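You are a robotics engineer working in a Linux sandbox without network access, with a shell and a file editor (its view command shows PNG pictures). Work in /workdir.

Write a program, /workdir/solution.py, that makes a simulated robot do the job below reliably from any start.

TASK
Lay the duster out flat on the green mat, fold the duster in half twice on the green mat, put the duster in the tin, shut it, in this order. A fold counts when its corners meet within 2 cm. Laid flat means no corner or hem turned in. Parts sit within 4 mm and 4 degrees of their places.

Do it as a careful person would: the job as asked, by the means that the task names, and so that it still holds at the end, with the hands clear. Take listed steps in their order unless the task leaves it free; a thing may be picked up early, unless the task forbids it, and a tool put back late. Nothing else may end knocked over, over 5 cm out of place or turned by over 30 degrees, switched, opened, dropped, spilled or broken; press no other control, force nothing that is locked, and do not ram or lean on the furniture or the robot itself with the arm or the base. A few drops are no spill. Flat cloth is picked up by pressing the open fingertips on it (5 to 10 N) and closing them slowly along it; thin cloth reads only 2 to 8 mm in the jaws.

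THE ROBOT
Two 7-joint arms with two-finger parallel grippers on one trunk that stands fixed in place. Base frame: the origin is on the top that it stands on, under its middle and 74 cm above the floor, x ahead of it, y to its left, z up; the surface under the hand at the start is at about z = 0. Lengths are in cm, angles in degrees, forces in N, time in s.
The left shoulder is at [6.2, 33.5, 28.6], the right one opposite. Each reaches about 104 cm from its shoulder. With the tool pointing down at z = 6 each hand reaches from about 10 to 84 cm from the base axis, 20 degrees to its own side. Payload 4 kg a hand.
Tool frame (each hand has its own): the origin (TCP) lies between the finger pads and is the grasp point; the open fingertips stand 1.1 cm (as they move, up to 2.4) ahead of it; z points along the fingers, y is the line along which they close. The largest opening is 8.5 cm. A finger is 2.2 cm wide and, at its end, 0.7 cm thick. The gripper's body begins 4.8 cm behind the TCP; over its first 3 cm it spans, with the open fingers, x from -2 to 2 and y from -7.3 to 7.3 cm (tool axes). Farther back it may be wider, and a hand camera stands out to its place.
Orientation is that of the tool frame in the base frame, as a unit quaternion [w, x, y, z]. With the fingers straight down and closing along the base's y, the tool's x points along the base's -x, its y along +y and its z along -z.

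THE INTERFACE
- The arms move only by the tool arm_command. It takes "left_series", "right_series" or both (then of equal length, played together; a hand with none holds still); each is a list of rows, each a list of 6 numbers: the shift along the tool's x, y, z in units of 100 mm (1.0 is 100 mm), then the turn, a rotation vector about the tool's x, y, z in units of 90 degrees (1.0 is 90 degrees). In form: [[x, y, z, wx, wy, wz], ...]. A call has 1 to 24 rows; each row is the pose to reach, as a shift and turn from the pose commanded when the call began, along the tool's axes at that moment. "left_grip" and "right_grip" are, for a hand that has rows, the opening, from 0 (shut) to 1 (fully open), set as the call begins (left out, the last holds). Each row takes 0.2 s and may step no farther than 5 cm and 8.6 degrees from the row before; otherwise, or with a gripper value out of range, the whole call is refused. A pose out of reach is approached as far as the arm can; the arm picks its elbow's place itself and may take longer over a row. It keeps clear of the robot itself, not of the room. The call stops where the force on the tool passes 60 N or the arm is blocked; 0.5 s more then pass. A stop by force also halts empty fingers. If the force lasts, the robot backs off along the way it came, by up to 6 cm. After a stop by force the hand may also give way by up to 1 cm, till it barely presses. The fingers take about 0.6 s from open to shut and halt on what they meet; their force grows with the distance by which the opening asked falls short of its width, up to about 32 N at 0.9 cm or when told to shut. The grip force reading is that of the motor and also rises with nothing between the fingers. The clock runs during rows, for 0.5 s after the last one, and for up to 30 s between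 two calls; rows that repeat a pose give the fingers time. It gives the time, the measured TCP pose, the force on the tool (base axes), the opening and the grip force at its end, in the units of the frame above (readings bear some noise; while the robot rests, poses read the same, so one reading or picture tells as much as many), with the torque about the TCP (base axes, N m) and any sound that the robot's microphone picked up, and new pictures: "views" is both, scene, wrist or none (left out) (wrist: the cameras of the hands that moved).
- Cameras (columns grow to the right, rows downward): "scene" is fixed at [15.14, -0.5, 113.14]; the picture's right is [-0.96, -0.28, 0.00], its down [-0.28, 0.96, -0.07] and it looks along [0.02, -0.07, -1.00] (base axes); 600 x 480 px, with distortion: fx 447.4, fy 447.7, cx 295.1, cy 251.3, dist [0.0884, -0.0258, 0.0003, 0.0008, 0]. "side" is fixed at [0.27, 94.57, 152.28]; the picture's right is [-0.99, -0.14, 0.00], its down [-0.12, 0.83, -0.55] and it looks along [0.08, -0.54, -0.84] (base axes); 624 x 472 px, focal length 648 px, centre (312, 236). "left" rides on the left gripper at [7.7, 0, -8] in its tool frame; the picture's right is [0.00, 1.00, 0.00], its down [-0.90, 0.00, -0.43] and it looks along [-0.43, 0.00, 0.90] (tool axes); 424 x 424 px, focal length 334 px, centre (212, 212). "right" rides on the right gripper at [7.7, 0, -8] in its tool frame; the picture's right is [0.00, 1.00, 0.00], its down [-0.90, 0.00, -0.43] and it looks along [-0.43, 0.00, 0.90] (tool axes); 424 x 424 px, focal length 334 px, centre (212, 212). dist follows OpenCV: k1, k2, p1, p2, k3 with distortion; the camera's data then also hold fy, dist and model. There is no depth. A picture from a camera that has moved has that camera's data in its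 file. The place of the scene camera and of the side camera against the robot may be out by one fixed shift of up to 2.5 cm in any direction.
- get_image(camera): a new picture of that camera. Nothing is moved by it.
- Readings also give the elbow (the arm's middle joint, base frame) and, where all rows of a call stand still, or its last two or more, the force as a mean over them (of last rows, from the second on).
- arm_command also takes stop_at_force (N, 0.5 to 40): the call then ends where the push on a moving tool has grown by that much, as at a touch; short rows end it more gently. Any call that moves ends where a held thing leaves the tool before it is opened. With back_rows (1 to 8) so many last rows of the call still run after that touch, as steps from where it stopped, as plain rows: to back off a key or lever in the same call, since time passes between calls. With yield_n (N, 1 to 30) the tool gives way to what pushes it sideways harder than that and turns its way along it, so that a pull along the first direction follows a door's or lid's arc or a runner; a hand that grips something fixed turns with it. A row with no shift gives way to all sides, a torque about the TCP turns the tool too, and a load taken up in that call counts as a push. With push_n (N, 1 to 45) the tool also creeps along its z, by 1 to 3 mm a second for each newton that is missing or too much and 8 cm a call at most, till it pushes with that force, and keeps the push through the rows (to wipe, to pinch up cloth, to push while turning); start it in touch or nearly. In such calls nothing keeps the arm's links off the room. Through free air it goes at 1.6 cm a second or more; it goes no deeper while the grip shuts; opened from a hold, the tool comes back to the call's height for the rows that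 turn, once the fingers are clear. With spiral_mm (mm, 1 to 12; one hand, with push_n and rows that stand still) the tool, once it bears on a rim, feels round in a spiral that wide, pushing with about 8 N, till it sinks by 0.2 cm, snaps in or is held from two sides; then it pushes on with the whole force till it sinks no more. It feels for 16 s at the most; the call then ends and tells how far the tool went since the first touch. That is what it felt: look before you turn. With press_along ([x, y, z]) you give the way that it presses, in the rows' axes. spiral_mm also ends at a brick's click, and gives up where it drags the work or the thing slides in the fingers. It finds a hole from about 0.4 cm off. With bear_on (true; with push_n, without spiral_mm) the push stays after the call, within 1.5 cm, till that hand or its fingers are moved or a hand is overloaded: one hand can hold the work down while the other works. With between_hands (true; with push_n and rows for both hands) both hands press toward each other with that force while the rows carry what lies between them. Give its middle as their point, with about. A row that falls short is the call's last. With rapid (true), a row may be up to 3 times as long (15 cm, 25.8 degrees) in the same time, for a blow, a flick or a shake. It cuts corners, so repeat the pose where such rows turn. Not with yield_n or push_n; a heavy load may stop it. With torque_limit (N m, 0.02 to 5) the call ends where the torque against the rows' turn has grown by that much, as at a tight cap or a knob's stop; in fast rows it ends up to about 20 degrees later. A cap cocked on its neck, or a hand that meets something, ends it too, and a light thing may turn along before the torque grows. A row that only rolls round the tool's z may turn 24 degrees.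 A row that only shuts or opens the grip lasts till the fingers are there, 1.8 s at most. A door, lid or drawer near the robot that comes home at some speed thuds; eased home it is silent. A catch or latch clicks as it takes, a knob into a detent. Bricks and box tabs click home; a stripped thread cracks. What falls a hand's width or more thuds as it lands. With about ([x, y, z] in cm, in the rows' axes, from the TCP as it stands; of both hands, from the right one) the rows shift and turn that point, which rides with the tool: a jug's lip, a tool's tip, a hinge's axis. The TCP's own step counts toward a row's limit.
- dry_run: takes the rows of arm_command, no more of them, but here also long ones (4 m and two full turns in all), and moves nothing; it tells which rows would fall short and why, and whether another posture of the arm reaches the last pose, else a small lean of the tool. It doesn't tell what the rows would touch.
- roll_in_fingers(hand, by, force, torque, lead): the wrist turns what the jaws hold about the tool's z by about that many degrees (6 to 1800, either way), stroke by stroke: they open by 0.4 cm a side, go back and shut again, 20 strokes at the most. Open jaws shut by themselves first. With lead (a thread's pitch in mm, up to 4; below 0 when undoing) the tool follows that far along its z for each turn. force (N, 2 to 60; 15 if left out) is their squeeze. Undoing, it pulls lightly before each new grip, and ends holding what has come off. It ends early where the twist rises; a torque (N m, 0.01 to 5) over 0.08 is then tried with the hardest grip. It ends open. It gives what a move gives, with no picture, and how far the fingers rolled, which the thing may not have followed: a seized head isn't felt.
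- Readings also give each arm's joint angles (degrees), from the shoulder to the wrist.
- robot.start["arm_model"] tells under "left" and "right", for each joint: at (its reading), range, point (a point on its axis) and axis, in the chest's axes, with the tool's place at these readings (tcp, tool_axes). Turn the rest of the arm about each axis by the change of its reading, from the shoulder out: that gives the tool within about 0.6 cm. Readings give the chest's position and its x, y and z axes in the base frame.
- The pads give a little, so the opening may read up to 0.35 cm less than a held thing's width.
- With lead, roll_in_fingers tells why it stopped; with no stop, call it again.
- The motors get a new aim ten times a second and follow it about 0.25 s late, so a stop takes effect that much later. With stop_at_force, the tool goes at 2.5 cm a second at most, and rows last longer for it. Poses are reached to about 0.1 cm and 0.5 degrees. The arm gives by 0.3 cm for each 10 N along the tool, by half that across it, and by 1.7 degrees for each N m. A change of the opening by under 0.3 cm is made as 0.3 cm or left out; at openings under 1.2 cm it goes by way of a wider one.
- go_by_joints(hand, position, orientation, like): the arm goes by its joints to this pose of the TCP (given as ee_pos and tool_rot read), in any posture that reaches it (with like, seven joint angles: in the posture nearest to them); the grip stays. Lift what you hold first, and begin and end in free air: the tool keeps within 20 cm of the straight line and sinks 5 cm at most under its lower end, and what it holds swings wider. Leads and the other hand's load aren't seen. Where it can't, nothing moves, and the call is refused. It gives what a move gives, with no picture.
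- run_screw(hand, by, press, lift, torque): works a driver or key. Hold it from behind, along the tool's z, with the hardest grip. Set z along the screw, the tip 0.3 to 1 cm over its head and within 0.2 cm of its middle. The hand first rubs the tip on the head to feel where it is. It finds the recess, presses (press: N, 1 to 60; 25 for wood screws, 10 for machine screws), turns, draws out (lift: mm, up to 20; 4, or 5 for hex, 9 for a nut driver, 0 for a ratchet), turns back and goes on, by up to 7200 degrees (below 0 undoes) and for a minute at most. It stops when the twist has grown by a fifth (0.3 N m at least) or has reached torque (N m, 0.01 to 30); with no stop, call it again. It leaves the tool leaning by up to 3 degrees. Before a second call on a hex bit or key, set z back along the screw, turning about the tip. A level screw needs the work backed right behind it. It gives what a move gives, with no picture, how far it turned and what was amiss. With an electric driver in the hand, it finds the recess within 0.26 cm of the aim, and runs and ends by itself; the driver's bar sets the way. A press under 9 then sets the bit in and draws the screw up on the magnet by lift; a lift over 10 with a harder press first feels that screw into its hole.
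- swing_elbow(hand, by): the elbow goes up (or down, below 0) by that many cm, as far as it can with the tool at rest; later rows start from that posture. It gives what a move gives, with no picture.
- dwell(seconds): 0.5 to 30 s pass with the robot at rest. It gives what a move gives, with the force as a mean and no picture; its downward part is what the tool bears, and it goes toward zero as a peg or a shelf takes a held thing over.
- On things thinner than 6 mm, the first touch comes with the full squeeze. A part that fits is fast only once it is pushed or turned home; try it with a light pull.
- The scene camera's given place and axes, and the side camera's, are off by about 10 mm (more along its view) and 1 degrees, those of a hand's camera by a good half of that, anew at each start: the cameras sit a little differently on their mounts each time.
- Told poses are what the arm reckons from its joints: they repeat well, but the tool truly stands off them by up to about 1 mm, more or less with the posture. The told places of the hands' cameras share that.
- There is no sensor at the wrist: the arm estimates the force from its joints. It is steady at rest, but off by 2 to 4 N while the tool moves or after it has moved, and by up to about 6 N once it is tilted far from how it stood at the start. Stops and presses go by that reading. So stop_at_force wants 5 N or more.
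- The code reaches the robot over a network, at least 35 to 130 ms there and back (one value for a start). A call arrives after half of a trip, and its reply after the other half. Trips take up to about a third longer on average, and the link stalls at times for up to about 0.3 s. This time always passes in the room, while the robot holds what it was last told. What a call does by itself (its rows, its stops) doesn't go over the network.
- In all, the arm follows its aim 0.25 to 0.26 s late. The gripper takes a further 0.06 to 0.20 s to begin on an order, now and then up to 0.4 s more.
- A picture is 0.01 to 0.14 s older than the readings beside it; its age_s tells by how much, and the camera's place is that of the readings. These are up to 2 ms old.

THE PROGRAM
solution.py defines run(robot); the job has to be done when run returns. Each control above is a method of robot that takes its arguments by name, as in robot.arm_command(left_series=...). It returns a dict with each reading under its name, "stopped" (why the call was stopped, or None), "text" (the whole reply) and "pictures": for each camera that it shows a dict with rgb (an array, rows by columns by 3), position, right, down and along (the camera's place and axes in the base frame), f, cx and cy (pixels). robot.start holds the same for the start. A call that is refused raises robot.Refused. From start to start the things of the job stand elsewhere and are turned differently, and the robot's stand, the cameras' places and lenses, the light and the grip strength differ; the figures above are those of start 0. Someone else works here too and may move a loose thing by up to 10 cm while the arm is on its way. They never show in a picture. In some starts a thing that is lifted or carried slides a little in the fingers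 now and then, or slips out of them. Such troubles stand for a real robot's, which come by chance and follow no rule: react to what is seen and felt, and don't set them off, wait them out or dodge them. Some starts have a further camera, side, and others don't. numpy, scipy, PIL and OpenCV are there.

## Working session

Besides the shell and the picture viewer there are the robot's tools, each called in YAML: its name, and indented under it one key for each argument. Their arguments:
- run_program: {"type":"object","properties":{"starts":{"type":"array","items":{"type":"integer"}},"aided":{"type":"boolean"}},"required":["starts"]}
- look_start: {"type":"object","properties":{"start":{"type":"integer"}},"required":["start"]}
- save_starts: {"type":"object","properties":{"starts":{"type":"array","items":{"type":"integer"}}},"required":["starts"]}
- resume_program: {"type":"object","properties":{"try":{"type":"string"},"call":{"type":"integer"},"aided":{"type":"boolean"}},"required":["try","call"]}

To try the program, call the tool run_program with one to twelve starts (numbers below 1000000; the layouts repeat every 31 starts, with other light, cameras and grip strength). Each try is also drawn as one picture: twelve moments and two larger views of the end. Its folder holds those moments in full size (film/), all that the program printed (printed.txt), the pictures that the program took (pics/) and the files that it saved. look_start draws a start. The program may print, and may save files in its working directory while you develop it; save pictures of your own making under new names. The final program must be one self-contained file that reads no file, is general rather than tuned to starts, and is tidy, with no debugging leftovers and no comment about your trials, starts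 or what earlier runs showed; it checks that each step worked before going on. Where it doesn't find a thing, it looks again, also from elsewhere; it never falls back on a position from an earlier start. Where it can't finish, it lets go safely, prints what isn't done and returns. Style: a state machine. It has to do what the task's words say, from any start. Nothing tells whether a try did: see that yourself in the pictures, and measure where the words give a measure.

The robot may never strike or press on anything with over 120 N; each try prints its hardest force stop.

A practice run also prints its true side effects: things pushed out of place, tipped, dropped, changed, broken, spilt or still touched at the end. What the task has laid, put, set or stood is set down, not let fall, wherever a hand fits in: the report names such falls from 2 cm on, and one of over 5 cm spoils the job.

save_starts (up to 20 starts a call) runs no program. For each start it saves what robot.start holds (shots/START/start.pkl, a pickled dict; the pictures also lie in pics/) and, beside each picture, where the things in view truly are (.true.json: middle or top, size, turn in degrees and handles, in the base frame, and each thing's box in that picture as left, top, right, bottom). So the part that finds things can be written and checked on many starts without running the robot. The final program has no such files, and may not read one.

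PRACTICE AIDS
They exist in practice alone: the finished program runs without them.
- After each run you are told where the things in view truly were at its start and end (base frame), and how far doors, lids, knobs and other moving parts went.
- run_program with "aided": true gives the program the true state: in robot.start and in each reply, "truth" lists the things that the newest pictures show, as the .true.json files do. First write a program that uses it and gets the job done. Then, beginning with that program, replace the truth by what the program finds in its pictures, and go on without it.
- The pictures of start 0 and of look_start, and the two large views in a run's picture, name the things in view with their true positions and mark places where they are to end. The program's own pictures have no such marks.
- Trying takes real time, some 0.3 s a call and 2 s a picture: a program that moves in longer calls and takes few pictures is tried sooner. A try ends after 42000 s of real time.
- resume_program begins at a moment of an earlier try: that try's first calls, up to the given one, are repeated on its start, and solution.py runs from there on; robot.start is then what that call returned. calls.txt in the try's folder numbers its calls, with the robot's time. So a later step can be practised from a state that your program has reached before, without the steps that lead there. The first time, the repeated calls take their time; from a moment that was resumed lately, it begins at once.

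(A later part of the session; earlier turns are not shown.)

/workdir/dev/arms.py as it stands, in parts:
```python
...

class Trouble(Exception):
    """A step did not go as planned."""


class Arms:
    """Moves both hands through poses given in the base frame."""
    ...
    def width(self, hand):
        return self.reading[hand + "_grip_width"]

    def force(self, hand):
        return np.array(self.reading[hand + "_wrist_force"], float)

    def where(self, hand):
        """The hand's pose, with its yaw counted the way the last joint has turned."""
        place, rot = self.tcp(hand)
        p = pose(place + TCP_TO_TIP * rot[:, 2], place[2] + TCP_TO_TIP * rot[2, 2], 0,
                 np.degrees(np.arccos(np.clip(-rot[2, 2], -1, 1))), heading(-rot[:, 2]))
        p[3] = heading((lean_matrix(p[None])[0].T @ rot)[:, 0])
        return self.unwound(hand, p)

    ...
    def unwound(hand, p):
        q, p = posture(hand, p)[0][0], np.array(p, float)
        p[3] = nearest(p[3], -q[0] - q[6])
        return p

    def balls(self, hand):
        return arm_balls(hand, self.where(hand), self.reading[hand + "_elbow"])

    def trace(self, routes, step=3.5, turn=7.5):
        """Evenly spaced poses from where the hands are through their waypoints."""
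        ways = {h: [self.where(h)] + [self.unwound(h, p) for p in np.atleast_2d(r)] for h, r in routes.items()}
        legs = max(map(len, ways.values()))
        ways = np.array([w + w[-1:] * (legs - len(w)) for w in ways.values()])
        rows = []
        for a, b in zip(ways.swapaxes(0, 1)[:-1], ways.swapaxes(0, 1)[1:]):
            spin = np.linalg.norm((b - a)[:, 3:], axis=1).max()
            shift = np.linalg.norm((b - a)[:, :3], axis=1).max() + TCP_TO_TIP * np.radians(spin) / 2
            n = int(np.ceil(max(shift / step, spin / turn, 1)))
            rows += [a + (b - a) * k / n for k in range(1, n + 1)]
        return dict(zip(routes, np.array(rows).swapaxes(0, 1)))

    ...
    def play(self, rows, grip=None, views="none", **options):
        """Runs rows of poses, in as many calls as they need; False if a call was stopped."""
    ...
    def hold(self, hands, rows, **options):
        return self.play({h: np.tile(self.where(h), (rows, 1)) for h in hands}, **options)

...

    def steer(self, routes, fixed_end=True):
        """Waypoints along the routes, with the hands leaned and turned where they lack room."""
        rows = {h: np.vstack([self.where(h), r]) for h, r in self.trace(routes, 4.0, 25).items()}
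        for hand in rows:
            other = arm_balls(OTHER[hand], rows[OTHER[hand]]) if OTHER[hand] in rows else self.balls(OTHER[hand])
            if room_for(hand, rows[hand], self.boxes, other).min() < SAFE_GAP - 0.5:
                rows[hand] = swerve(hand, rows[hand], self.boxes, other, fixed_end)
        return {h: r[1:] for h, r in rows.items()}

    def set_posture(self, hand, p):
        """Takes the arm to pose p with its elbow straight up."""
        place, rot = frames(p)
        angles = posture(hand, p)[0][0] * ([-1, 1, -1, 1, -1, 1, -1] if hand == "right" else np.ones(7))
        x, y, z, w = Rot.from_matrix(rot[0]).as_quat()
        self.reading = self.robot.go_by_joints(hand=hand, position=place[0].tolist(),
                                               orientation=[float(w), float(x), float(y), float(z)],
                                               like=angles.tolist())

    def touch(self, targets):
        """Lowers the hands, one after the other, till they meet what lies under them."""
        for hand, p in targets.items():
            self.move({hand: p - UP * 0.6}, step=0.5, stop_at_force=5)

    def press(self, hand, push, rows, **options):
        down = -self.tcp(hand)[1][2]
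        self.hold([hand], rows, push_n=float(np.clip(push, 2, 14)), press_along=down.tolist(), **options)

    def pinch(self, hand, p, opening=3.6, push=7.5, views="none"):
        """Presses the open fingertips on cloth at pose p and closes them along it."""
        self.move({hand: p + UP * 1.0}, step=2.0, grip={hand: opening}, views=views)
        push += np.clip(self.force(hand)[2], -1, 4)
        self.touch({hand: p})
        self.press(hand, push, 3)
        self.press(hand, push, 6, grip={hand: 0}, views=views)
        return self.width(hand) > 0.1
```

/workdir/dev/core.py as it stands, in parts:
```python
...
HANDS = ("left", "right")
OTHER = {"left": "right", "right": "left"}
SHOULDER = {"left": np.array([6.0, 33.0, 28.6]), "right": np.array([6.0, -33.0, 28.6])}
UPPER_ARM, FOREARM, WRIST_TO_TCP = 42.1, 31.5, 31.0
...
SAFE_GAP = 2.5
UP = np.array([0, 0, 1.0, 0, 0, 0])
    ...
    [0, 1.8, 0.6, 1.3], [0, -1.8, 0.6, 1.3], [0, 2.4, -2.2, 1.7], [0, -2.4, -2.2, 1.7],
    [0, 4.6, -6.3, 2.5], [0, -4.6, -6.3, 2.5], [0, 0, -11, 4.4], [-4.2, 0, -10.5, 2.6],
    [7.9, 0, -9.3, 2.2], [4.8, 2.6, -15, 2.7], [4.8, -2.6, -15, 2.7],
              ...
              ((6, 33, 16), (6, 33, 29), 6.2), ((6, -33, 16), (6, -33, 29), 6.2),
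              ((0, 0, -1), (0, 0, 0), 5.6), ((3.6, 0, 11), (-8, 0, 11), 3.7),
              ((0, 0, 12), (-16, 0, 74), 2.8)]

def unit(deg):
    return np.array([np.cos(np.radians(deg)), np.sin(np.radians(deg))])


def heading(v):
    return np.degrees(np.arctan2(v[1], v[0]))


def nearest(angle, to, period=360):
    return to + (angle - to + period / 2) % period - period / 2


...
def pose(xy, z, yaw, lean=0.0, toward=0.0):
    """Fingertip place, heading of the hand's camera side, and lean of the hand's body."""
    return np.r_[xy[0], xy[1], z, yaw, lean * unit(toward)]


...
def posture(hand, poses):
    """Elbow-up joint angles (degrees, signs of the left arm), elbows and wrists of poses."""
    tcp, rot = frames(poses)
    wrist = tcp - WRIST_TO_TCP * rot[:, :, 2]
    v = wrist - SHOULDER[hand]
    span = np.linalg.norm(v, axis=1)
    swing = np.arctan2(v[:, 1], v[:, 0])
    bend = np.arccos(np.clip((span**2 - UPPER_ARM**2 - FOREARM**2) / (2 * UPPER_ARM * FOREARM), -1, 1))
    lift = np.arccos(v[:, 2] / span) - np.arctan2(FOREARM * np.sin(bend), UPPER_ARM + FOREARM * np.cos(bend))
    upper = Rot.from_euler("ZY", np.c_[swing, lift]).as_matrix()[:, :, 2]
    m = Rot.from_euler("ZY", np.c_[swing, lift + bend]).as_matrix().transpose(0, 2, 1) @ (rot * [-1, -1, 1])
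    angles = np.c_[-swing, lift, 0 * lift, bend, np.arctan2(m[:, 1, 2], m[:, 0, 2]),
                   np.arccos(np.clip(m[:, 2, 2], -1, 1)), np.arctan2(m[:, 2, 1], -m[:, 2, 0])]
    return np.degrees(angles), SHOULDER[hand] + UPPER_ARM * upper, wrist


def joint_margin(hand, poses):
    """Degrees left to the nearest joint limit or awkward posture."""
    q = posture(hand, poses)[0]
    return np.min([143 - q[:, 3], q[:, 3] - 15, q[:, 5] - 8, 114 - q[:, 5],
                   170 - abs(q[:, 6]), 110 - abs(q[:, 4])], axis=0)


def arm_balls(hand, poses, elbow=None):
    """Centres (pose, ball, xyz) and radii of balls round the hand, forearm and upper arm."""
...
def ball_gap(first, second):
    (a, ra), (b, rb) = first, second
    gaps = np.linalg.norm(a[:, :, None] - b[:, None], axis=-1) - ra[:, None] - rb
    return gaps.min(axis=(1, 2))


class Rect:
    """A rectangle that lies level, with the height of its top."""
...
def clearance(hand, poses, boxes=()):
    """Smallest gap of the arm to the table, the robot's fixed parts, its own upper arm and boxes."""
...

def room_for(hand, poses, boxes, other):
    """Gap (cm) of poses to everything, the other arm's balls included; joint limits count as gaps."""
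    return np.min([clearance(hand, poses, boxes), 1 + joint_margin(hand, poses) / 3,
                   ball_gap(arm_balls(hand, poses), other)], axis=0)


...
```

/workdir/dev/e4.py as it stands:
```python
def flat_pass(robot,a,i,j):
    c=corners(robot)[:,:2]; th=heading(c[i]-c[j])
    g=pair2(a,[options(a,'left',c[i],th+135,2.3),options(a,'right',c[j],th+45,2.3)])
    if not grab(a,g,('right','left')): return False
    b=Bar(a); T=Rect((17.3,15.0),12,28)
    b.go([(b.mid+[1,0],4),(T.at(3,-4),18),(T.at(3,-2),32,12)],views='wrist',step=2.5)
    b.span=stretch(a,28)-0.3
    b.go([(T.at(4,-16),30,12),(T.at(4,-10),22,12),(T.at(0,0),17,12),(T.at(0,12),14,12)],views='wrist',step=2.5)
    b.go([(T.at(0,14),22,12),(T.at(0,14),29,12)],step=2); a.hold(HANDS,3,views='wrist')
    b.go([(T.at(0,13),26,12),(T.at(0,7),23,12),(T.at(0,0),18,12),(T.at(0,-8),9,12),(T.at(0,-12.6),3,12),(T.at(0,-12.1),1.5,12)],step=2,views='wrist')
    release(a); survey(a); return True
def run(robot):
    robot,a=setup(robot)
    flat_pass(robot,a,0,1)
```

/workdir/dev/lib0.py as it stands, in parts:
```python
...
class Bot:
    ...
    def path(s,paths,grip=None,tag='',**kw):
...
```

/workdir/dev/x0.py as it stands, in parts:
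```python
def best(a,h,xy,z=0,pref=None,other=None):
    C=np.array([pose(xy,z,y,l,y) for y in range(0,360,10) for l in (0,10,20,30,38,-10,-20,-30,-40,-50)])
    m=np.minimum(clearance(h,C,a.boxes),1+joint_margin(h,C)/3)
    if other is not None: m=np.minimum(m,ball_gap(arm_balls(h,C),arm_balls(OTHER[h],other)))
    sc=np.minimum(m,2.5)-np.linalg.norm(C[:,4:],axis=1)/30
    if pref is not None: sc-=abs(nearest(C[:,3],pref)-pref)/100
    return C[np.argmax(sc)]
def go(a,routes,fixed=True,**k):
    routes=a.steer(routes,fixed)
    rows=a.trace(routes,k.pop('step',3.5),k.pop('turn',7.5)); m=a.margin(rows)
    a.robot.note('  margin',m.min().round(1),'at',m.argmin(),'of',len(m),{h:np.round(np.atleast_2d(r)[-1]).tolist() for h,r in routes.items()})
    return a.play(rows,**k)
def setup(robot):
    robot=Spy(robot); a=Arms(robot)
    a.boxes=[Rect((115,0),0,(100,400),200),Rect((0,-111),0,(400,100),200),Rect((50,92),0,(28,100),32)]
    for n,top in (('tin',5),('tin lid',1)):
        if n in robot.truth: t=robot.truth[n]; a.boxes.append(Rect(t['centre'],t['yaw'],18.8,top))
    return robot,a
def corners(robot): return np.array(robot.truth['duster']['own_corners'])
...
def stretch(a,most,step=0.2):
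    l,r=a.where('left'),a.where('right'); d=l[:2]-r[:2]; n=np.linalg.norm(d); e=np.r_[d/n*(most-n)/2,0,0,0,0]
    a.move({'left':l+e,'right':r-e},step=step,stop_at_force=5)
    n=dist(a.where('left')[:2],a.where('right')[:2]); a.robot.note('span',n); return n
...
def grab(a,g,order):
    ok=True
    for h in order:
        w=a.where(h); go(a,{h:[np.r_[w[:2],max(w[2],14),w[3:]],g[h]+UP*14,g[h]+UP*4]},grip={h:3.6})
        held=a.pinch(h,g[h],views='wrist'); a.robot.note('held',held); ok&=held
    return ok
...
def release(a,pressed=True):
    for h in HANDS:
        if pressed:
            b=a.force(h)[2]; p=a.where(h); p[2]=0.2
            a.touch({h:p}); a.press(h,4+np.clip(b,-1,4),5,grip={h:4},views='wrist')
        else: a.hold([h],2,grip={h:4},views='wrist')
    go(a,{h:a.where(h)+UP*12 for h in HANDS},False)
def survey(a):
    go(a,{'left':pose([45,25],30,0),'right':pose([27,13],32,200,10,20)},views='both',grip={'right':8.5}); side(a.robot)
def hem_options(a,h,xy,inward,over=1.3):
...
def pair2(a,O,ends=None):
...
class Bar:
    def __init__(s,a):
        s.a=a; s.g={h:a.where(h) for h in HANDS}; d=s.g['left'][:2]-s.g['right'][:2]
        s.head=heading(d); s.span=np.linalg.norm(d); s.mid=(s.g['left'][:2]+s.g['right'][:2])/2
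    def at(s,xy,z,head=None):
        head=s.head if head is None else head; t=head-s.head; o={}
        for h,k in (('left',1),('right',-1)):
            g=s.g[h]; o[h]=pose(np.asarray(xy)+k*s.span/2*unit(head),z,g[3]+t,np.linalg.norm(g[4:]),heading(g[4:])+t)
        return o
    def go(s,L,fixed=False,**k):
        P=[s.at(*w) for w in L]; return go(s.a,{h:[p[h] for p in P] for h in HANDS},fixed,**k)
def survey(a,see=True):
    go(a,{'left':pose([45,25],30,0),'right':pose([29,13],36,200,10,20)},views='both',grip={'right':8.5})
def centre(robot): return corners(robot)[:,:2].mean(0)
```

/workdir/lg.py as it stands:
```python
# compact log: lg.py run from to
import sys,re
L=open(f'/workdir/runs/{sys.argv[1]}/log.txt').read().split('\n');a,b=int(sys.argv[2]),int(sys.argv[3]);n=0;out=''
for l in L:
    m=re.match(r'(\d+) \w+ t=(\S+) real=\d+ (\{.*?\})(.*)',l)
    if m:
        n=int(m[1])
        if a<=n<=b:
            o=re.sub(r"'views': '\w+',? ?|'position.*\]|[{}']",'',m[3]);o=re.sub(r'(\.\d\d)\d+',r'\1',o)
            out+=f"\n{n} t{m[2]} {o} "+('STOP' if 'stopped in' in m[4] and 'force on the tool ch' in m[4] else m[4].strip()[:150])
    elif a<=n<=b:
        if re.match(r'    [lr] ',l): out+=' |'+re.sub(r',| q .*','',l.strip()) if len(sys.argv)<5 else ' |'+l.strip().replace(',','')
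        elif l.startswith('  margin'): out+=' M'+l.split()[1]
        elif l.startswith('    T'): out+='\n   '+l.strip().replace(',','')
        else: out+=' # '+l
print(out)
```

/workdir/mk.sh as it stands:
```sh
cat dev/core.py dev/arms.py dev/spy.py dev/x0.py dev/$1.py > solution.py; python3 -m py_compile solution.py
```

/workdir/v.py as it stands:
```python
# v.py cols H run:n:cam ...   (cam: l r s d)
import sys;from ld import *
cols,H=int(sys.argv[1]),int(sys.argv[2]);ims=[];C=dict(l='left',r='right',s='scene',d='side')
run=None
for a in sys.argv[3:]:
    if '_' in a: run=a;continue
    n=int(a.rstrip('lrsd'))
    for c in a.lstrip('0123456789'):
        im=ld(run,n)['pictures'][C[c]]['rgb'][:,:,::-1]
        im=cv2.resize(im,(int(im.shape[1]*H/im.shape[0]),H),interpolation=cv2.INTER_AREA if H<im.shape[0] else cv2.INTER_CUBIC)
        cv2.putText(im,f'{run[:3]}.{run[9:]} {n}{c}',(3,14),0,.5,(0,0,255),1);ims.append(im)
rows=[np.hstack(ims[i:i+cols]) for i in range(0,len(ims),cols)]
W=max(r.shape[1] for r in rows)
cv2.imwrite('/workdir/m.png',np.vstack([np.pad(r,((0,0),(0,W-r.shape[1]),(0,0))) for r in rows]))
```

```bash
cd /workdir; python3 - <<'E'
s=open('dev/core.py').read()
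s=s.replace("""              ((0, 0, -1), (0, 0, 0), 5.6), ((3.6, 0, 11), (-8, 0, 11), 3.7),
""","""              ((0, 0, -1), (0, 0, 0), 5.6), ((0, 0, 0), (0, 0, 9), 3.2), ((6.6, -2.2, 12), (6.6, 2.2, 12), 1.5),
              ((6.6, 2.2, 12), (-10, 2.2, 12), 1.5), ((6.6, -2.2, 12), (-10, -2.2, 12), 1.5),
""")
s=s.replace("""    return np.degrees(angles), SHOULDER[hand] + UPPER_ARM * upper, wrist
""","""    angles = np.degrees(angles)
    angles[:, 6] = nearest(angles[:, 6], -angles[:, 0] - np.atleast_2d(poses)[:, 3])
    return angles, SHOULDER[hand] + UPPER_ARM * upper, wrist
""")
s=s.replace("""[0, 4.6, -6.3, 2.5], [0, -4.6, -6.3, 2.5], [0, 0, -11, 4.4]""","""[0, 4.6, -6.3, 2.5], [0, -4.6, -6.3, 2.5], [0, 0, -6.3, 2.8], [0, 0, -11, 4.4]""")
s=s.replace("""def joint_margin(""",'''def unwound(hand, poses):
    """Poses with their yaw counted so that the last joint is within half a turn of its middle."""
    p = np.array(poses, float)
    p[..., 3] += 360 * np.round(posture(hand, p)[0][:, 6] / 360).reshape(p.shape[:-1])
    return p


def joint_margin(''')
open('dev/core.py','w').write(s)
s=open('dev/arms.py').read()
i=s.index("        return self.unwound(hand, p)");j=s.index("    def balls")
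s=s[:i]+"""        q = posture(hand, p)[0][0]
        turned = self.reading[hand + "_joint angles"][6] * MIRROR[hand][6]
        p[3] += 360 * np.round((q[6] - turned) / 360)
        return p

"""+s[j:]
s=s.replace("[self.unwound(h, p) for p in np.atleast_2d(r)]","list(np.atleast_2d(r))")
s=s.replace("""posture(hand, p)[0][0] * ([-1, 1, -1, 1, -1, 1, -1] if hand == "right" else np.ones(7))""","posture(hand, p)[0][0] * MIRROR[hand]")
s=s.replace("class Trouble","""MIRROR = {"left": np.ones(7), "right": np.array([-1, 1, -1, 1, -1, 1, -1])}


class Trouble""")
s=s.replace("""        return self.width(hand) > 0.1""","""        self.hold([hand], 2, grip={hand: 0})
        return self.width(hand) > 0.1""")
open('dev/arms.py','w').write(s)
s=open('dev/x0.py').read()
s=s.replace("""    m=np.minimum(clearance(h,C,a.boxes),1+joint_margin(h,C)/3)
    return C,""","""    C=unwound(h,C); m=np.minimum(clearance(h,C,a.boxes),1+joint_margin(h,C)/3)-np.maximum(abs(posture(h,C)[0][:,6])-110,0)/10
    return C,""")
s=s.replace("""go(a,{'left':pose([45,25],30,0),'right':pose([29,13],36,200,10,20)}""","""go(a,{'left':pose([45,25],30,0),'right':unwound('right',pose([29,13],36,200,10,20))}""")
s=s.replace("""    P=[s.at(*w) for w in L]; return go(s.a,{h:[p[h] for p in P] for h in HANDS},fixed,**k)""","""    P=[s.at(*w) for w in L]
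        if not go(s.a,{h:[p[h] for p in P] for h in HANDS},fixed,**k): raise Trouble""")
open('dev/x0.py','w').write(s)
s=open('dev/e4.py').read()
s=s.replace("T=Rect((17.3,15.0),12,28)","T=Rect((16,16),25,28)").replace(",12)",",25)").replace("T.at(0,25)","T.at(0,12)")
s=s.replace("    flat_pass(robot,a,0,1)","    try: flat_pass(robot,a,0,1)\n    except Trouble: pass")
open('dev/e4.py','w').write(s)
E
cat dev/e4.py; sh mk.sh e4
cat > dev/fake.py <<'E'
# kinematic stand-in for the robot, to check plans offline
import numpy as np,pickle,copy,sys
from scipy.spatial.transform import Rotation as Rot
class Fake:
    class Refused(Exception): pass
    def __init__(s,start,S): s.start=start; s.r=copy.deepcopy(start); s.S=S; s.r['stopped']=None; s.r['text']=''; s.r['pictures']={}; s.t=0
    def _set(s,h,p,R):
        S=s.S; x,y,z,w=Rot.from_matrix(R).as_quat(); s.r[h+'_ee_pos']=p.round(2).tolist(); s.r[h+'_tool_rot']=[w,x,y,z]
        a=S.Arms(s); a.reading=s.r; P=a.where(h); q,e,_=S.posture(h,P); s.r[h+'_joint angles']=(q[0]*S.MIRROR[h]).tolist(); s.r[h+'_elbow']=e[0].tolist()
    def arm_command(s,**k):
        for h in('left','right'):
            if h+'_series' in k:
                rows=np.array(k[h+'_series']); w,x,y,z=s.r[h+'_tool_rot']; R=Rot.from_quat([x,y,z,w]).as_matrix(); p=np.array(s.r[h+'_ee_pos'])
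                z=np.vstack([np.zeros(6),rows]); m=3 if k.get('rapid') else 1
                Q=Rot.from_rotvec(z[:,3:]*90,degrees=True)
                if np.linalg.norm(np.diff(z[:,:3],axis=0),axis=1).max()>.5*m or np.degrees((Q[:-1].inv()*Q[1:]).magnitude()).max()>8.6*m: raise s.Refused('step')
                for r in rows: s._set(h,p+R@r[:3]*10,R@Rot.from_rotvec(r[3:]*90,degrees=True).as_matrix())
                if h+'_grip' in k: s.r[h+'_grip_width']=max(k[h+'_grip']*8.5,.2)
        s.t+=len(rows)*.2+.6; s.r['time']=round(s.t,1)
        return copy.deepcopy(s.r)
    def go_by_joints(s,hand,position,orientation,like):
        w,x,y,z=orientation; s.r[hand+'_joint angles']=like; s._set(hand,np.array(position),Rot.from_quat([x,y,z,w]).as_matrix()); return copy.deepcopy(s.r)
    def get_image(s,camera): return dict(time=None,pictures={},text='')
if __name__=='__main__':
    import os; sys.path.insert(0,'/workdir'); import solution as S; from ld import ld
    st=ld(sys.argv[1],int(sys.argv[2])); os.makedirs('/workdir/runs/fake_start3',exist_ok=True); os.chdir('/workdir/runs/fake_start3'); S.run(Fake(st,S))
E
python3 dev/fake.py 009_start34 27; python3 lg.py fake_start3 0 60 x | cut -c1-260 | sed 's/F \[[^]]*\]//g'
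```

```text
def flat_pass(robot,a,i,j):
    c=corners(robot)[:,:2]; th=heading(c[i]-c[j])
    g=pair2(a,[options(a,'left',c[i],th+135,2.3),options(a,'right',c[j],th+45,2.3)])
    if not grab(a,g,('right','left')): return False
    b=Bar(a); T=Rect((16,16),25,28)
    b.go([(b.mid+[1,0],4),(T.at(3,-4),18),(T.at(3,-2),32,25)],views='wrist',step=2.5)
    b.span=stretch(a,28)-0.3
    b.go([(T.at(4,-16),30,25),(T.at(4,-10),22,25),(T.at(0,0),17,25),(T.at(0,12),14,25)],views='wrist',step=2.5)
    b.go([(T.at(0,14),22,25),(T.at(0,14),29,25)],step=2); a.hold(HANDS,3,views='wrist')
    b.go([(T.at(0,13),26,25),(T.at(0,7),23,25),(T.at(0,0),18,25),(T.at(0,-8),9,25),(T.at(0,-12.6),3,25),(T.at(0,-12.1),1.5,25)],step=2,views='wrist')
    release(a); survey(a); return True
def run(robot):
    robot,a=setup(robot)
    try: flat_pass(robot,a,0,1)
    except Trouble: pass

   T [[33.6 12.0 0.3] [8.2 0.8 0.3] [0.5 18.9 1.2] [24.4 27.4 2.1]] top 2.7 open 0.79 # pair 2.5 0.9 4.2 [ 31.  13.   0. -21.   0.  -0.] [ 9.  3.  1. 69. 13. 34.] M0.7
1 t4.6 right_grip: 0.42  |r [13.18 5.95 20.42]  w 3.6 0.1 q [76 40 0 77 -5 94 21] e [13 -7 61]
2 t9.2 right_grip: 0.42  |r [9.46 4.05 6.7]  w 3.6 0.1 q [79 53 0 83 -6 81 -7] e [12 0 54]
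3 t10.2 right_grip: 0.42  |r [9.46 4.05 3.7]  w 3.6 0.1 q [79 56 0 83 -7 77 -7] e [12 1 52]
4 t11.6 stop_at_force: 5  |r [9.46 4.05 2.1]  w 3.6 0.1 q [79 57 0 83 -7 76 -7] e [13 2 51]
5 t12.8 push_n: 6.5  |r [9.46 4.05 2.1]  w 3.6 0.1 q [79 57 0 83 -7 76 -7] e [13 2 51]
6 t14.6 right_grip: 0.0, push_n: 6.5  |r [9.46 4.05 2.1]  w 0.2 0.1 q [79 57 0 83 -7 76 -7] e [13 2 51]
7 t15.6 right_grip: 0.0  |r [9.46 4.05 2.1]  w 0.2 0.1 q [79 57 0 83 -7 76 -7] e [13 2 51] # held True M5.3
8 t19.8 left_grip: 0.42  |l [31.46 12.83 6.5]  w 3.6 0.0 q [38 27 0 128 0 25 -17] e [21 21 66]
9 t20.8 left_grip: 0.42  |l [31.46 12.83 3.5]  w 3.6 0.0 q [38 32 0 129 0 19 -17] e [23 19 64]
10 t22.2 stop_at_force: 5  |l [31.46 12.83 1.9]  w 3.6 0.0 q [38 35 0 130 0 16 -17] e [25 18 63]
11 t23.4 push_n: 7.3  |l [31.46 12.83 1.9]  w 3.6 0.0 q [38 35 0 130 0 16 -17] e [25 18 63]
12 t25.2 left_grip: 0.0, push_n: 7.3  |l [31.46 12.83 1.9]  w 0.2 0.0 q [38 35 0 130 0 16 -17] e [25 18 63]
13 t26.2 left_grip: 0.0  |l [31.46 12.83 1.9]  w 0.2 0.0 q [38 35 0 130 0 16 -17] e [25 18 63] # held True M1.7
14 t30.4   |l [30.42 20.03 34.19]  w 0.2 0.0 q [47 -2 0 105 17 84 -29] e [5 34 71] |r [7.95 10.67 34.22]  w 0.2 0.1 q [95 26 0 69 10 97 -25] e [5 -15 67]
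15 t32.8 stop_at_force: 5  |l [31.94 20.74 34.19]  w 0.2 0.0 q [44 -1 0 104 17 83 -26] e [6 33 71] |r [6.43 9.96 34.22]  w 0.2 0.1 q [96 25 0 70 10 97 -27] e [4 -16 67] # span 28.00756460730097 M-0.4
16 t37.2   |l [29.68 20.94 20.2]  w 0.2 0.0 q [8 -10 0 144 -32 31 37] e [-1 34 70] |r [5.58 9.44 20.18]  w 0.2 0.1 q [85 39 0 76 -8 90 -14] e [8 -6 61]
17 t41.4   |l [24.96 33.03 15.74]  w 0.2 0.0 q [-6 30 0 115 -4 76 28] e [27 35 65] |r [-1.75 21.13 16.29]  w 0.2 0.1 q [100 41 0 73 3 69 19] e [1 -6 60] M1.6
18 t44.4   |l [24.11 34.84 30.74]  w 0.2 0.0 q [-9 15 0 104 -2 102 29] e [17 35 69] |r [-2.6 22.94 31.29]  w 0.2 0.1 q [100 40 0 48 3 95 -5] e [1 -7 61]
19 t45.6   |l [24.11 34.84 30.74]  w 0.2 0.0 q [-9 15 0 104 -2 102 29] e [17 35 69] |r [-2.6 22.94 31.29]  w 0.2 0.1 q [100 40 0 48 3 95 -5] e [1 -7 61] M-1.7
20 t50.8   |l [27.43 23.23 21.02]  w 0.2 0.0 q [23 -16 0 142 -2 36 -2] e [-4 37 69] |r [3.14 11.79 21.05]  w 0.2 0.1 q [90 34 0 79 -5 81 6] e [6 -9 63]
21 t55.8   |l [33.35 10.89 3.78]  w 0.2 0.0 q [44 32 0 130 24 14 -47] e [22 18 64] |r [9.27 0.92 2.83]  w 0.2 0.1 q [77 67 0 73 -8 94 -54] e [15 5 45]
22 t57.2 stop_at_force: 5  |l [33.35 10.89 1.88]  w 0.2 0.0 q [44 35 0 131 33 10 -56] e [23 16 63]
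23 t58.8 left_grip: 0.47, push_n: 3.8  |l [33.35 10.89 1.88]  w 4.0 0.0 q [44 35 0 131 33 10 -56] e [23 16 63]
24 t60.2 stop_at_force: 5  |r [9.27 0.92 0.93]  w 0.2 0.1 q [77 69 0 73 -8 93 -54] e [15 5 44]
25 t61.8 right_grip: 0.47, push_n: 3.0  |r [9.27 0.92 0.93]  w 4.0 0.1 q [77 69 0 73 -8 93 -54] e [15 5 44] M-0.1
26 t64.0   |l [33.35 10.89 13.88]  w 4.0 0.0 q [44 17 0 124 10 34 -32] e [15 25 69] |r [9.48 1.06 12.56]  w 4.0 0.1 q [75 65 0 67 -11 113 -78] e [16 4 47] M0.0
27 t67.8 right_grip: 1.0  |l [39.81 18.57 22.96]  w 4.0 0.0 q [8 19 0 102 -19 70 10] e [20 31 68] |r [19.51 6.98 25.79]  w 8.5 0.1 q [66 39 0 67 -8 103 32] e [17 -9 61]
28 t71.4 right_grip: 1.0  |l [45.0 25.0 32.3]  w 4.0 0.0 q [12 12 0 89 0 78 -12] e [15 31 70] |r [29.38 13.14 38.27]  w 8.5 0.1 q [59 36 0 42 -7 109 139] e [19 -12 63] # 
```

```bash
cd /workdir; python3 - <<'E'
s=open('dev/x0.py').read()
s=s.replace("""    return a.play(rows,**k)""","""    if m.min()<1 and os.environ.get('V'):
        for i in range(len(m)):
            if m[i]<1: print(a.robot.n+1,i,m[i].round(1),[(h[0],rows[h][i].round().tolist(),clearance(h,rows[h][i],a.boxes).round(1)[0],joint_margin(h,rows[h][i]).round()[0]) for h in rows])
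    return a.play(rows,**k)""")
open('dev/x0.py','w').write(s)
E
sh mk.sh e4; V=1 python3 dev/fake.py 009_start34 27 | sed 's/np.float64//g; s/\.0//g'
```

```text
1 30 0.8 [('r', [9, 3, 12, 25, 13, 34], (0.8), (24))]
1 31 0.8 [('r', [9, 3, 12, 19, 13, 34], (0.8), (26))]
1 32 0.7 [('r', [9, 3, 11, 25, 13, 34], (0.7), (27))]
1 33 0.8 [('r', [9, 3, 10, 31, 13, 34], (0.8), (28))]
16 17 0.9 [('l', [31, 19, 19, -20, -16, 24], (10.7), (-0)), ('r', [6, 8, 19, 70, 13, 27], (4.4), (20))]
16 18 0.8 [('l', [30, 20, 18, -20, -16, 19], (9.9), (-1)), ('r', [5, 9, 18, 70, 10, 24], (3.9), (24))]
16 19 0.8 [('l', [29, 21, 18, -20, -16, 13], (9.2), (-1)), ('r', [4, 9, 18, 70, 8, 21], (3.7), (27))]
16 20 0.8 [('l', [29, 22, 17, -20, -16, 8], (8.5), (-1)), ('r', [3, 10, 17, 70, 5, 19], (3.7), (31))]
16 21 0.2 [('l', [28, 23, 17, -20, -16, 8], (7.3), (-2)), ('r', [3, 12, 17, 70, 5, 15], (3), (36))]
16 22 -0.4 [('l', [27, 25, 16, -20, -16, 8], (6.2), (-4)), ('r', [2, 13, 16, 70, 5, 11], (2.3), (40))]
20 4 0.4 [('l', [23, 34, 27, -20, 24, 0], (6.8), (25)), ('r', [-2, 22, 27, 78, -3, 3], (3.7), (23))]
20 5 -0.7 [('l', [23, 34, 27, -20, 17, -1], (7.7), (27)), ('r', [-2, 22, 27, 77, -3, 3], (3.5), (23))]
20 6 -1.5 [('l', [23, 34, 27, -20, 10, -2], (8.7), (24)), ('r', [-2, 22, 27, 76, -3, 3], (3.3), (24))]
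20 7 -1.7 [('l', [23, 34, 27, -20, 3, -3], (8.7), (20)), ('r', [-2, 22, 27, 75, -3, 3], (3.1), (24))]
20 8 -1.3 [('l', [23, 34, 26, -20, -4, -4], (7.1), (16)), ('r', [-2, 22, 26, 73, -3, 3], (2.9), (24))]
20 9 -1.2 [('l', [23, 34, 26, -20, -10, -6], (5.5), (13)), ('r', [-2, 22, 26, 72, -3, 3], (2.7), (25))]
20 10 0.5 [('l', [23, 34, 26, -20, -17, -7], (3.8), (9)), ('r', [-2, 22, 26, 71, -3, 3], (2.5), (25))]
20 24 1 [('l', [29, 21, 17, -20, -16, 8], (9.3), (-0)), ('r', [4, 9, 17, 95, 5, 19], (4.3), (32))]
20 25 0.8 [('l', [29, 20, 16, -20, -16, 8], (10.1), (-1)), ('r', [4, 8, 16, 95, 5, 19], (5.2), (35))]
20 26 0.6 [('l', [30, 19, 15, -20, -16, 8], (10.9), (-1)), ('r', [5, 7, 15, 95, 5, 19], (4.3), (37))]
20 27 0.5 [('l', [30, 18, 14, -20, -16, 8], (11.8), (-1)), ('r', [5, 7, 14, 95, 5, 19], (3), (40))]
20 28 0.8 [('l', [31, 18, 13, -20, -13, 11], (12.2), (-1)), ('r', [5, 6, 13, 95, 8, 24], (2.2), (35))]
20 30 0.8 [('l', [31, 16, 11, -20, -8, 16], (13), (1)), ('r', [6, 5, 11, 95, 13, 35], (0.8), (24))]
20 31 0.6 [('l', [31, 16, 11, -20, -8, 14], (13.4), (2)), ('r', [6, 4, 11, 90, 14, 38], (0.6), (21))]
20 32 0.4 [('l', [31, 16, 10, -20, -8, 13], (13.6), (3)), ('r', [6, 4, 10, 85, 16, 41], (0.4), (18))]
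20 33 0.3 [('l', [32, 15, 10, -20, -8, 11], (13.3), (4)), ('r', [6, 4, 10, 80, 18, 44], (0.3), (15))]
20 34 0.2 [('l', [32, 15, 9, -20, -8, 10], (12.9), (5)), ('r', [7, 3, 9, 75, 19, 47], (0.2), (12))]
20 35 0.5 [('l', [32, 15, 9, -20, -8, 8], (12.5), (6)), ('r', [7, 3, 9, 70, 21, 51], (0.5), (9))]
20 36 0.8 [('l', [32, 14, 8, -20, -8, 6], (11.9), (7)), ('r', [7, 2, 8, 63, 21, 51], (0.8), (10))]
26 4 0.7 [('l', [34, 11, 9, -20, -8, -0], (10.5), (17)), ('r', [9, -1, 9, 13, 23, 59], (0.7), (5))]
26 5 0.3 [('l', [34, 11, 10, -20, -8, -0], (11), (17)), ('r', [9, -1, 10, 7, 25, 59], (0.3), (4))]
26 6 0.2 [('l', [34, 11, 11, -20, -8, -0], (11.5), (18)), ('r', [9, -1, 11, 1, 27, 59], (0.2), (3))]
26 7 -0.1 [('l', [34, 11, 12, -20, -8, -0], (12.1), (19)), ('r', [9, -1, 12, -5, 29, 59], (-0.1), (1))]
27 0 0 [('l', [34, 11, 12, -20, -6, -0], (12.6), (21)), ('r', [9, -0, 12, -0, 28, 55], (0), (3))]
27 1 0.4 [('l', [34, 12, 13, -19, -4, -0], (13.1), (23)), ('r', [10, -0, 13, 5, 28, 52], (0.4), (6))]
```

```bash
cd /workdir; python3 - <<'E'
s=open('dev/core.py').read()
i=s.index("def room_for(")
s=s[:i]+'''def room_for(hand, poses, boxes, other=None):
    """Gap (cm) of poses to everything, the other arm's balls included; limits count as gaps."""
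    gaps = [clearance(hand, poses, boxes), 1 + joint_margin(hand, poses) / 3,
            (56 - np.linalg.norm(np.atleast_2d(poses)[:, 4:], axis=1)) / 4]
    if other is not None:
        gaps.append(ball_gap(arm_balls(hand, poses), other))
    return np.min(gaps, axis=0)


SWERVES = np.array([(0, 0, 0, yaw, x, y) for yaw in range(-40, 41, 20) for x in range(-40, 41, 8)
                    for y in range(-40, 41, 8) if np.hypot(x, y) <= 42], float)
SWERVE_COST = ((SWERVES / [1, 1, 1, 40, 24, 24])**2).sum(1)
SWERVE_STEP = (SWERVES[:, None, 3:] - SWERVES[:, 3:]) / [20, 8, 8]
SWERVE_STEP = np.where(abs(SWERVE_STEP).max(-1) > 1, np.inf, 0.4 * (SWERVE_STEP**2).sum(-1))


def swerve(hand, poses, boxes, other, fixed_end):
    """Leans and turns the hand along a fingertip path as little as keeps the arm clear."""
    cost, came_from = np.where(SWERVE_COST == 0, 0, np.inf), []
    for i in range(1, len(poses)):
        beside = other and (other[0][[min(i, len(other[0]) - 1)]], other[1])
        room = room_for(hand, poses[i] + SWERVES, boxes, beside)
        total = cost[:, None] + SWERVE_STEP
        came_from.append(total.argmin(0))
        cost = total.min(0) + SWERVE_COST + 3 * np.maximum(SAFE_GAP - room, 0)**2
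    chosen = [SWERVE_COST.argmin() if fixed_end else cost.argmin()]
    for back in came_from[::-1]:
        chosen.append(back[chosen[-1]])
    offsets = SWERVES[chosen[::-1]]
    offsets[1:-1] = (offsets[:-2] + 2 * offsets[1:-1] + offsets[2:]) / 4
    return poses + offsets
'''
open('dev/core.py','w').write(s)
s=open('dev/arms.py').read()
i=s.index("    def steer(");j=s.index("    def set_posture")
s=s[:i]+'''    def steer(self, routes, fixed_end=True, step=2.5):
        """Poses along the routes, with the hands leaned and turned where they lack room."""
        plain = {h: np.vstack([self.where(h), r]) for h, r in self.trace(routes, step, 7.5).items()}
        rows = dict(plain)
        for mind_other in (False, True):
            for hand in rows:
                other = arm_balls(OTHER[hand], rows[OTHER[hand]]) if OTHER[hand] in rows else self.balls(OTHER[hand])
                if OTHER[hand] in rows and not mind_other:
                    other = None
                if room_for(hand, rows[hand], self.boxes, other)[2:].min(initial=np.inf) < SAFE_GAP - 0.7:
                    rows[hand] = swerve(hand, plain[hand], self.boxes, other, fixed_end)
        return {h: r[1:] for h, r in rows.items()}

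'''+s[j:]
open('dev/arms.py','w').write(s)
s=open('dev/x0.py').read()
s=s.replace("""    routes=a.steer(routes,fixed)
    rows=a.trace(routes,k.pop('step',3.5),k.pop('turn',7.5))""","""    routes=a.steer(routes,fixed,k.pop('step',3.0))
    rows=a.trace(routes,4.5,8.2)""")
s=s.replace("g[3]+t,np.linalg.norm(g[4:]),heading(g[4:])+t)","g[3]+t,s.keep*np.linalg.norm(g[4:]),heading(g[4:])+t)").replace("s.a=a; s.g","s.a=a; s.keep=0; s.g")
s=s.replace("""    def go(s,L,fixed=False,**k):
""","""    def lift(s,z=4):
        if not go(s.a,{h:s.a.where(h)+UP*z for h in HANDS},False,step=1.5): raise Trouble
    def go(s,L,fixed=False,**k):
""")
open('dev/x0.py','w').write(s)
E
cat > dev/e5.py <<'E'
def one(a,h,O):
    C,s=O; s=s+np.minimum(ball_gap(arm_balls(h,C),a.balls(OTHER[h])),2.5); return C[s.argmax()]
def let_go(a,h):
    b=a.force(h)[2]; p=a.where(h); p[2]=0.2
    a.touch({h:p}); a.press(h,4+np.clip(b,-1,4),5,grip={h:4},views='wrist'); go(a,{h:a.where(h)+UP*10},False)
def run(robot):
    robot,a=setup(robot)
    try: work(robot,a)
    except Trouble: pass
def work(robot,a):
    c=corners(robot)[:,:2]; th=heading(c[0]-c[1])
    go(a,{'right':pose([14,-2],28,90)})
    g=one(a,'left',hem_options(a,'left',c[0]+9*unit(heading(c[3]-c[0])),th+180))
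    if not grab(a,{'left':g},['left']): return
    w=a.where('left'); go(a,{'left':[w+UP,w+UP+np.r_[4*unit(th),0,0,0,0]]},step=1.5); let_go(a,'left')
    c=corners(robot)[:,:2]; th=heading(c[0]-c[1])
    g=pair2(a,[hem_options(a,'left',c[0]-2.6*unit(th),th+90),hem_options(a,'right',c[1]+2.6*unit(th),th+90)])
    if not grab(a,g,('right','left')): return False
    b=Bar(a); T=Rect((15.5,16.2),25,28)
    b.lift()
    b.go([(T.at(4,-7),18),(T.at(4,-6),32,25)],views='wrist',step=2.5)
    b.span=stretch(a,27)-0.3; a.hold(HANDS,2,views='wrist')
    b.go([(T.at(4,-24),30,25),(T.at(4,-19),24,25),(T.at(2,-10),21,25),(T.at(0,-1),14,25),(T.at(0,8),6,25),(T.at(0,13),1.5,25)],views='wrist',step=2.5)
    release(a); survey(a); return True
E
sh mk.sh e5; time V=1 python3 dev/fake.py 009_start34 27 | sed 's/np.float64//g; s/\.0//g';python3 lg.py fake_start3 0 60 | cut -c1-260 | sed 's/F \[[^]]*\]//g' | grep -v "push_n\|stop_at"
```

```text
12 7 0.7 [('r', [10, 2, 14, 101, -12, 34], (0.7), (26))]
12 8 -0.3 [('r', [10, 2, 12, 94, -11, 34], (-0.3), (28))]
12 9 -0.9 [('r', [10, 2, 11, 89, -13, 35], (-0.9), (28))]
12 10 -0.5 [('r', [10, 2, 10, 84, -15, 36], (-0.5), (28))]
12 11 -0.6 [('r', [10, 2, 9, 89, -17, 37], (-0.6), (29))]
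12 12 -0.2 [('r', [10, 2, 7, 94, -19, 38], (-0.2), (28))]
12 13 -0 [('r', [10, 2, 7, 100, -18, 37], (-0), (31))]
12 14 -0.6 [('r', [10, 2, 6, 107, -16, 35], (-0.6), (34))]
12 15 -1.1 [('r', [10, 2, 5, 114, -15, 34], (-1.1), (37))]
24 0 0.6 [('l', [31, 11, 0, -66, 0, 0], (3.9), (10)), ('r', [10, 2, 1, 107, -12, 34], (0.6), (41))]
24 1 0.6 [('l', [31, 11, 1, -66, 0, 0], (4.4), (11)), ('r', [10, 2, 1, 100, -10, 34], (0.6), (41))]
24 2 0.6 [('l', [31, 11, 1, -66, 0, 0], (4.8), (12)), ('r', [10, 2, 2, 94, -7, 34], (0.6), (41))]
24 3 0.8 [('l', [31, 11, 2, -66, 0, 0], (5.5), (13)), ('r', [10, 2, 2, 86, -4, 34], (0.8), (40))]

   T [[33.6 12.0 0.3] [8.2 0.8 0.3] [0.5 18.9 1.2] [24.4 27.4 2.1]] top 2.7 open 0.79 M4.7
1 t3.6   |r [14.0 -2.0 30.3]  w 8.51 0.1 M3.6
2 t7.0 left_grip: 0.42  |l [27.73 19.17 6.73]  w 3.6 0.0
3 t8.0 left_grip: 0.42  |l [27.73 19.17 3.73]  w 3.6 0.0
7 t13.4 left_grip: 0.0  |l [27.73 19.17 2.13]  w 0.2 0.0 # held True M3.1
8 t14.8   |l [31.39 20.78 3.13]  w 0.2 0.0
11 t19.0   |l [31.39 20.78 11.88]  w 4.0 0.0 # pair 2.5 -0.5 7.5 [ 31.  11.   0. -66.   0.  -0.] [ 10.   2.   1. 114. -15.  34.] M-1.1
12 t22.8 right_grip: 0.42  |r [9.85 3.5 6.8]  w 3.6 0.1
13 t23.8 right_grip: 0.42  |r [9.85 3.5 3.8]  w 3.6 0.1
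17 t29.2 right_grip: 0.0  |r [9.85 3.5 2.2]  w 0.2 0.1 # held True M6.5
18 t33.6 left_grip: 0.42  |l [31.14 11.13 6.6]  w 3.6 0.0
19 t34.6 left_grip: 0.42  |l [31.14 11.13 3.6]  w 3.6 0.0
23 t40.0 left_grip: 0.0  |l [31.14 11.13 2.0]  w 0.2 0.0 # held True M0.6
24 t41.8   |l [31.14 11.13 6.0]  w 0.2 0.0 |r [10.45 3.51 6.27]  w 0.2 0.1 M1.9
25 t46.4   |l [31.88 17.22 34.3]  w 0.2 0.0 |r [11.44 7.69 34.3]  w 0.2 0.1
27 t50.4   |l [33.9 18.16 34.3]  w 0.2 0.0 |r [9.42 6.75 34.3]  w 0.2 0.1 M2.1
28 t54.0   |l [35.05 11.8 24.05]  w 0.2 0.0 |r [10.84 0.51 24.05]  w 0.2 0.1
29 t57.4   |l [23.04 33.63 3.6]  w 0.2 0.0 |r [-2.1 22.02 3.78]  w 0.2 0.1
34 t64.8   |l [23.04 33.63 13.7]  w 4.0 0.0 |r [-2.1 22.02 13.88]  w 4.0 0.1 M2.4
35 t68.4 right_grip: 1.0  |l [45.0 25.0 32.3]  w 4.0 0.0 |r [29.38 13.14 38.27]  w 8.5 0.1 # 
real	0m2.774s
user	0m2.767s
sys	0m0.148s
```

resume_program:
  try: "009_start34"
  call: 27
  aided: true

```text
start 34: the program ran to its end; ended at 131 s after 23 calls; force stops 0; side effects: pc cloth is still touched; picture: runs/011_start34/film.png
truly, at the start (base frame, cm): duster middle [9.8, -16.3, 1.7], its own corners [[6.0, -12.4, 0.1], [7.4, -27.2, 0.3], [13.6, -26.5, 0.1], [16.1, -3.4, 0.2]], 40% lying open; green mat top [15.0, 17.0, 0.2], turned -90.0 degrees; tin top [40.0, -9.5, 0.4], turned 107.0 degrees; tin middle [40.0, -9.5, 2.5], turned 107.0 degrees; tin lid middle [31.8, -34.5, 1.8], turned 77.0 degrees
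truly, at the end (base frame, cm): duster middle [18.7, 18.1, 0.6], its own corners [[37.1, 13.5, 0.1], [14.9, 2.1, 0.3], [1.9, 20.5, 2.8], [26.7, 27.3, 1.9]], 79% lying open; green mat top [15.0, 17.0, 0.2], turned -90.0 degrees; tin top [40.0, -9.5, 0.4], turned 107.0 degrees; tin middle [40.0, -9.5, 2.5], turned 107.0 degrees; tin lid middle [31.8, -34.5, 1.8], turned 77.0 degrees; new screen middle [24.0, 46.5, 1.3], turned -90.0 degrees; screen rest middle [23.5, 46.5, 0.6], turned -90.0 degrees; yellow scrap tray middle [8.0, 45.5, 1.3], turned -90.0 degrees
```

```bash
cd /workdir; python3 lg.py 011_start34 0 60; ls runs/011_start34/*.pkl | xargs -n1 basename | tr '\n' ' '
```

```text
   T [[33.6 12.0 0.3] [8.2 0.8 0.3] [0.5 18.9 1.2] [24.4 27.4 2.1]] top 2.7 open 0.79 M4.7
1 t83.1   |r [13.96 -2.01 30.32] F [-0.5 -0.3 0.8] w 8.51 0.0 M3.6
2 t86.5 left_grip: 0.42  |l [27.74 19.18 6.76] F [-0.6 0.5 -0.5] w 3.61 0.1
3 t87.5 left_grip: 0.42  |l [27.76 19.17 3.64] F [0.1 0.9 1.0] w 3.61 0.0
   T [[33.6 12.0 0.3] [8.2 0.8 0.3] [0.5 18.9 1.2] [24.4 27.4 2.1]] top 2.7 open 0.79
4 t89.0 stop_at_force: 5 STOP |l [27.79 19.14 2.76] F [-0.3 1.4 1.8] w 3.61 0.0
5 t90.2 push_n: 8.5  |l [27.78 19.14 2.73] F [-1.3 2.5 7.1] w 3.63 0.6
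6 t96.8 left_grip: 0.0, push_n: 8.5  |l [27.82 19.12 2.86] F [-0.3 0.9 8.5] w 0.32 4.3
   T [[33.5 13.6 0.3] [8.8 0.8 0.3] [0.5 19.4 1.9] [25.1 25.9 2.1]] top 2.6 open 0.76
7 t97.9 left_grip: 0.0  |l [27.82 19.12 2.86] F [-0.3 0.9 8.6] w 0.32 4.2 # held True M3.1
8 t99.4   |l [31.49 20.77 3.55] F [-0.7 -0.2 -0.2] w 0.21 27.6
9 t100.7 stop_at_force: 5 STOP |l [31.44 20.79 2.88] F [-0.7 -1.3 1.8] w 0.21 27.8
10 t102.7 left_grip: 0.47, push_n: 3.8  |l [31.43 20.77 2.73] F [-0.3 -0.3 3.9] w 4.0 0.1
   T [[37.1 14.0 0.1] [13.6 1.3 0.3] [1.9 20.5 2.7] [26.7 27.3 1.9]] top 2.7 open 0.78 M4.9
11 t104.1   |l [31.47 20.78 12.68] F [1.4 0.6 0.2] w 4.0 0.1 # pair 2.5 2.0 7.4 [ 35.  13.   0. -61.   0.  -0.] [ 16.   3.   0. 119.  -0.   0.] M1.2
12 t108.0 right_grip: 0.42  |r [15.77 2.78 6.56] F [-0.4 0.1 0.1] w 3.56 0.2
13 t109.0 right_grip: 0.42  |r [15.75 2.58 3.65] F [-0.2 -1.0 0.3] w 3.56 0.0
   T [[37.1 14.1 0.1] [13.6 1.3 0.3] [1.9 20.5 2.7] [26.7 27.3 1.9]] top 2.7 open 0.78
14 t110.5 stop_at_force: 5 STOP |r [15.76 2.71 2.68] F [-2.0 -1.2 0.0] w 3.61 0.6
15 t111.7 push_n: 7.8  |r [15.78 2.71 2.65] F [-3.7 -1.8 8.3] w 3.61 1.3
16 t118.3 right_grip: 0.0, push_n: 7.8  |r [15.79 2.82 2.76] F [-2.1 -1.4 7.2] w 0.23 11.5
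   T [[37.0 13.4 0.1] [14.9 2.1 0.2] [1.9 20.5 2.8] [26.7 27.3 1.9]] top 2.8 open 0.78
17 t119.4 right_grip: 0.0  |r [15.79 2.82 2.76] F [-2.1 -1.4 7.3] w 0.23 10.7 # held True M7.0
18 t123.7 left_grip: 0.42  |l [34.65 13.08 6.57] F [0.2 -0.2 -0.1] w 3.61 0.0
19 t124.7 left_grip: 0.42  |l [34.8 12.94 3.59] F [-0.4 0.4 0.7] w 3.61 0.1
   T [[37.0 13.4 0.1] [14.9 2.1 0.2] [1.9 20.5 2.8] [26.7 27.3 1.9]] top 2.8 open 0.78
20 t126.2 stop_at_force: 5 STOP |l [34.75 13.08 2.66] F [-0.6 0.5 1.8] w 3.61 0.4
21 t127.5 push_n: 8.2  |l [34.76 13.08 2.62] F [-1.3 1.1 7.8] w 3.63 0.8
22 t129.7 left_grip: 0.0, push_n: 8.2  |l [34.7 13.01 2.57] F [-1.2 1.1 7.4] w 0.0 20.0
   T [[37.1 13.5 0.1] [14.9 2.1 0.3] [1.9 20.5 2.8] [26.7 27.3 1.9]] top 2.8 open 0.79
23 t130.7 left_grip: 0.0  |l [34.7 13.01 2.57] F [-1.0 0.9 7.8] w 0.0 20.5 # held False # 
r000.pkl r003.pkl r006.pkl r010.pkl r013.pkl r016.pkl r019.pkl r022.pkl 
```

```bash
cd /workdir; python3 v.py 4 424 011_start34 3l 6l 10l 13r 16r 19l 22l
```

```text
(no output)
```

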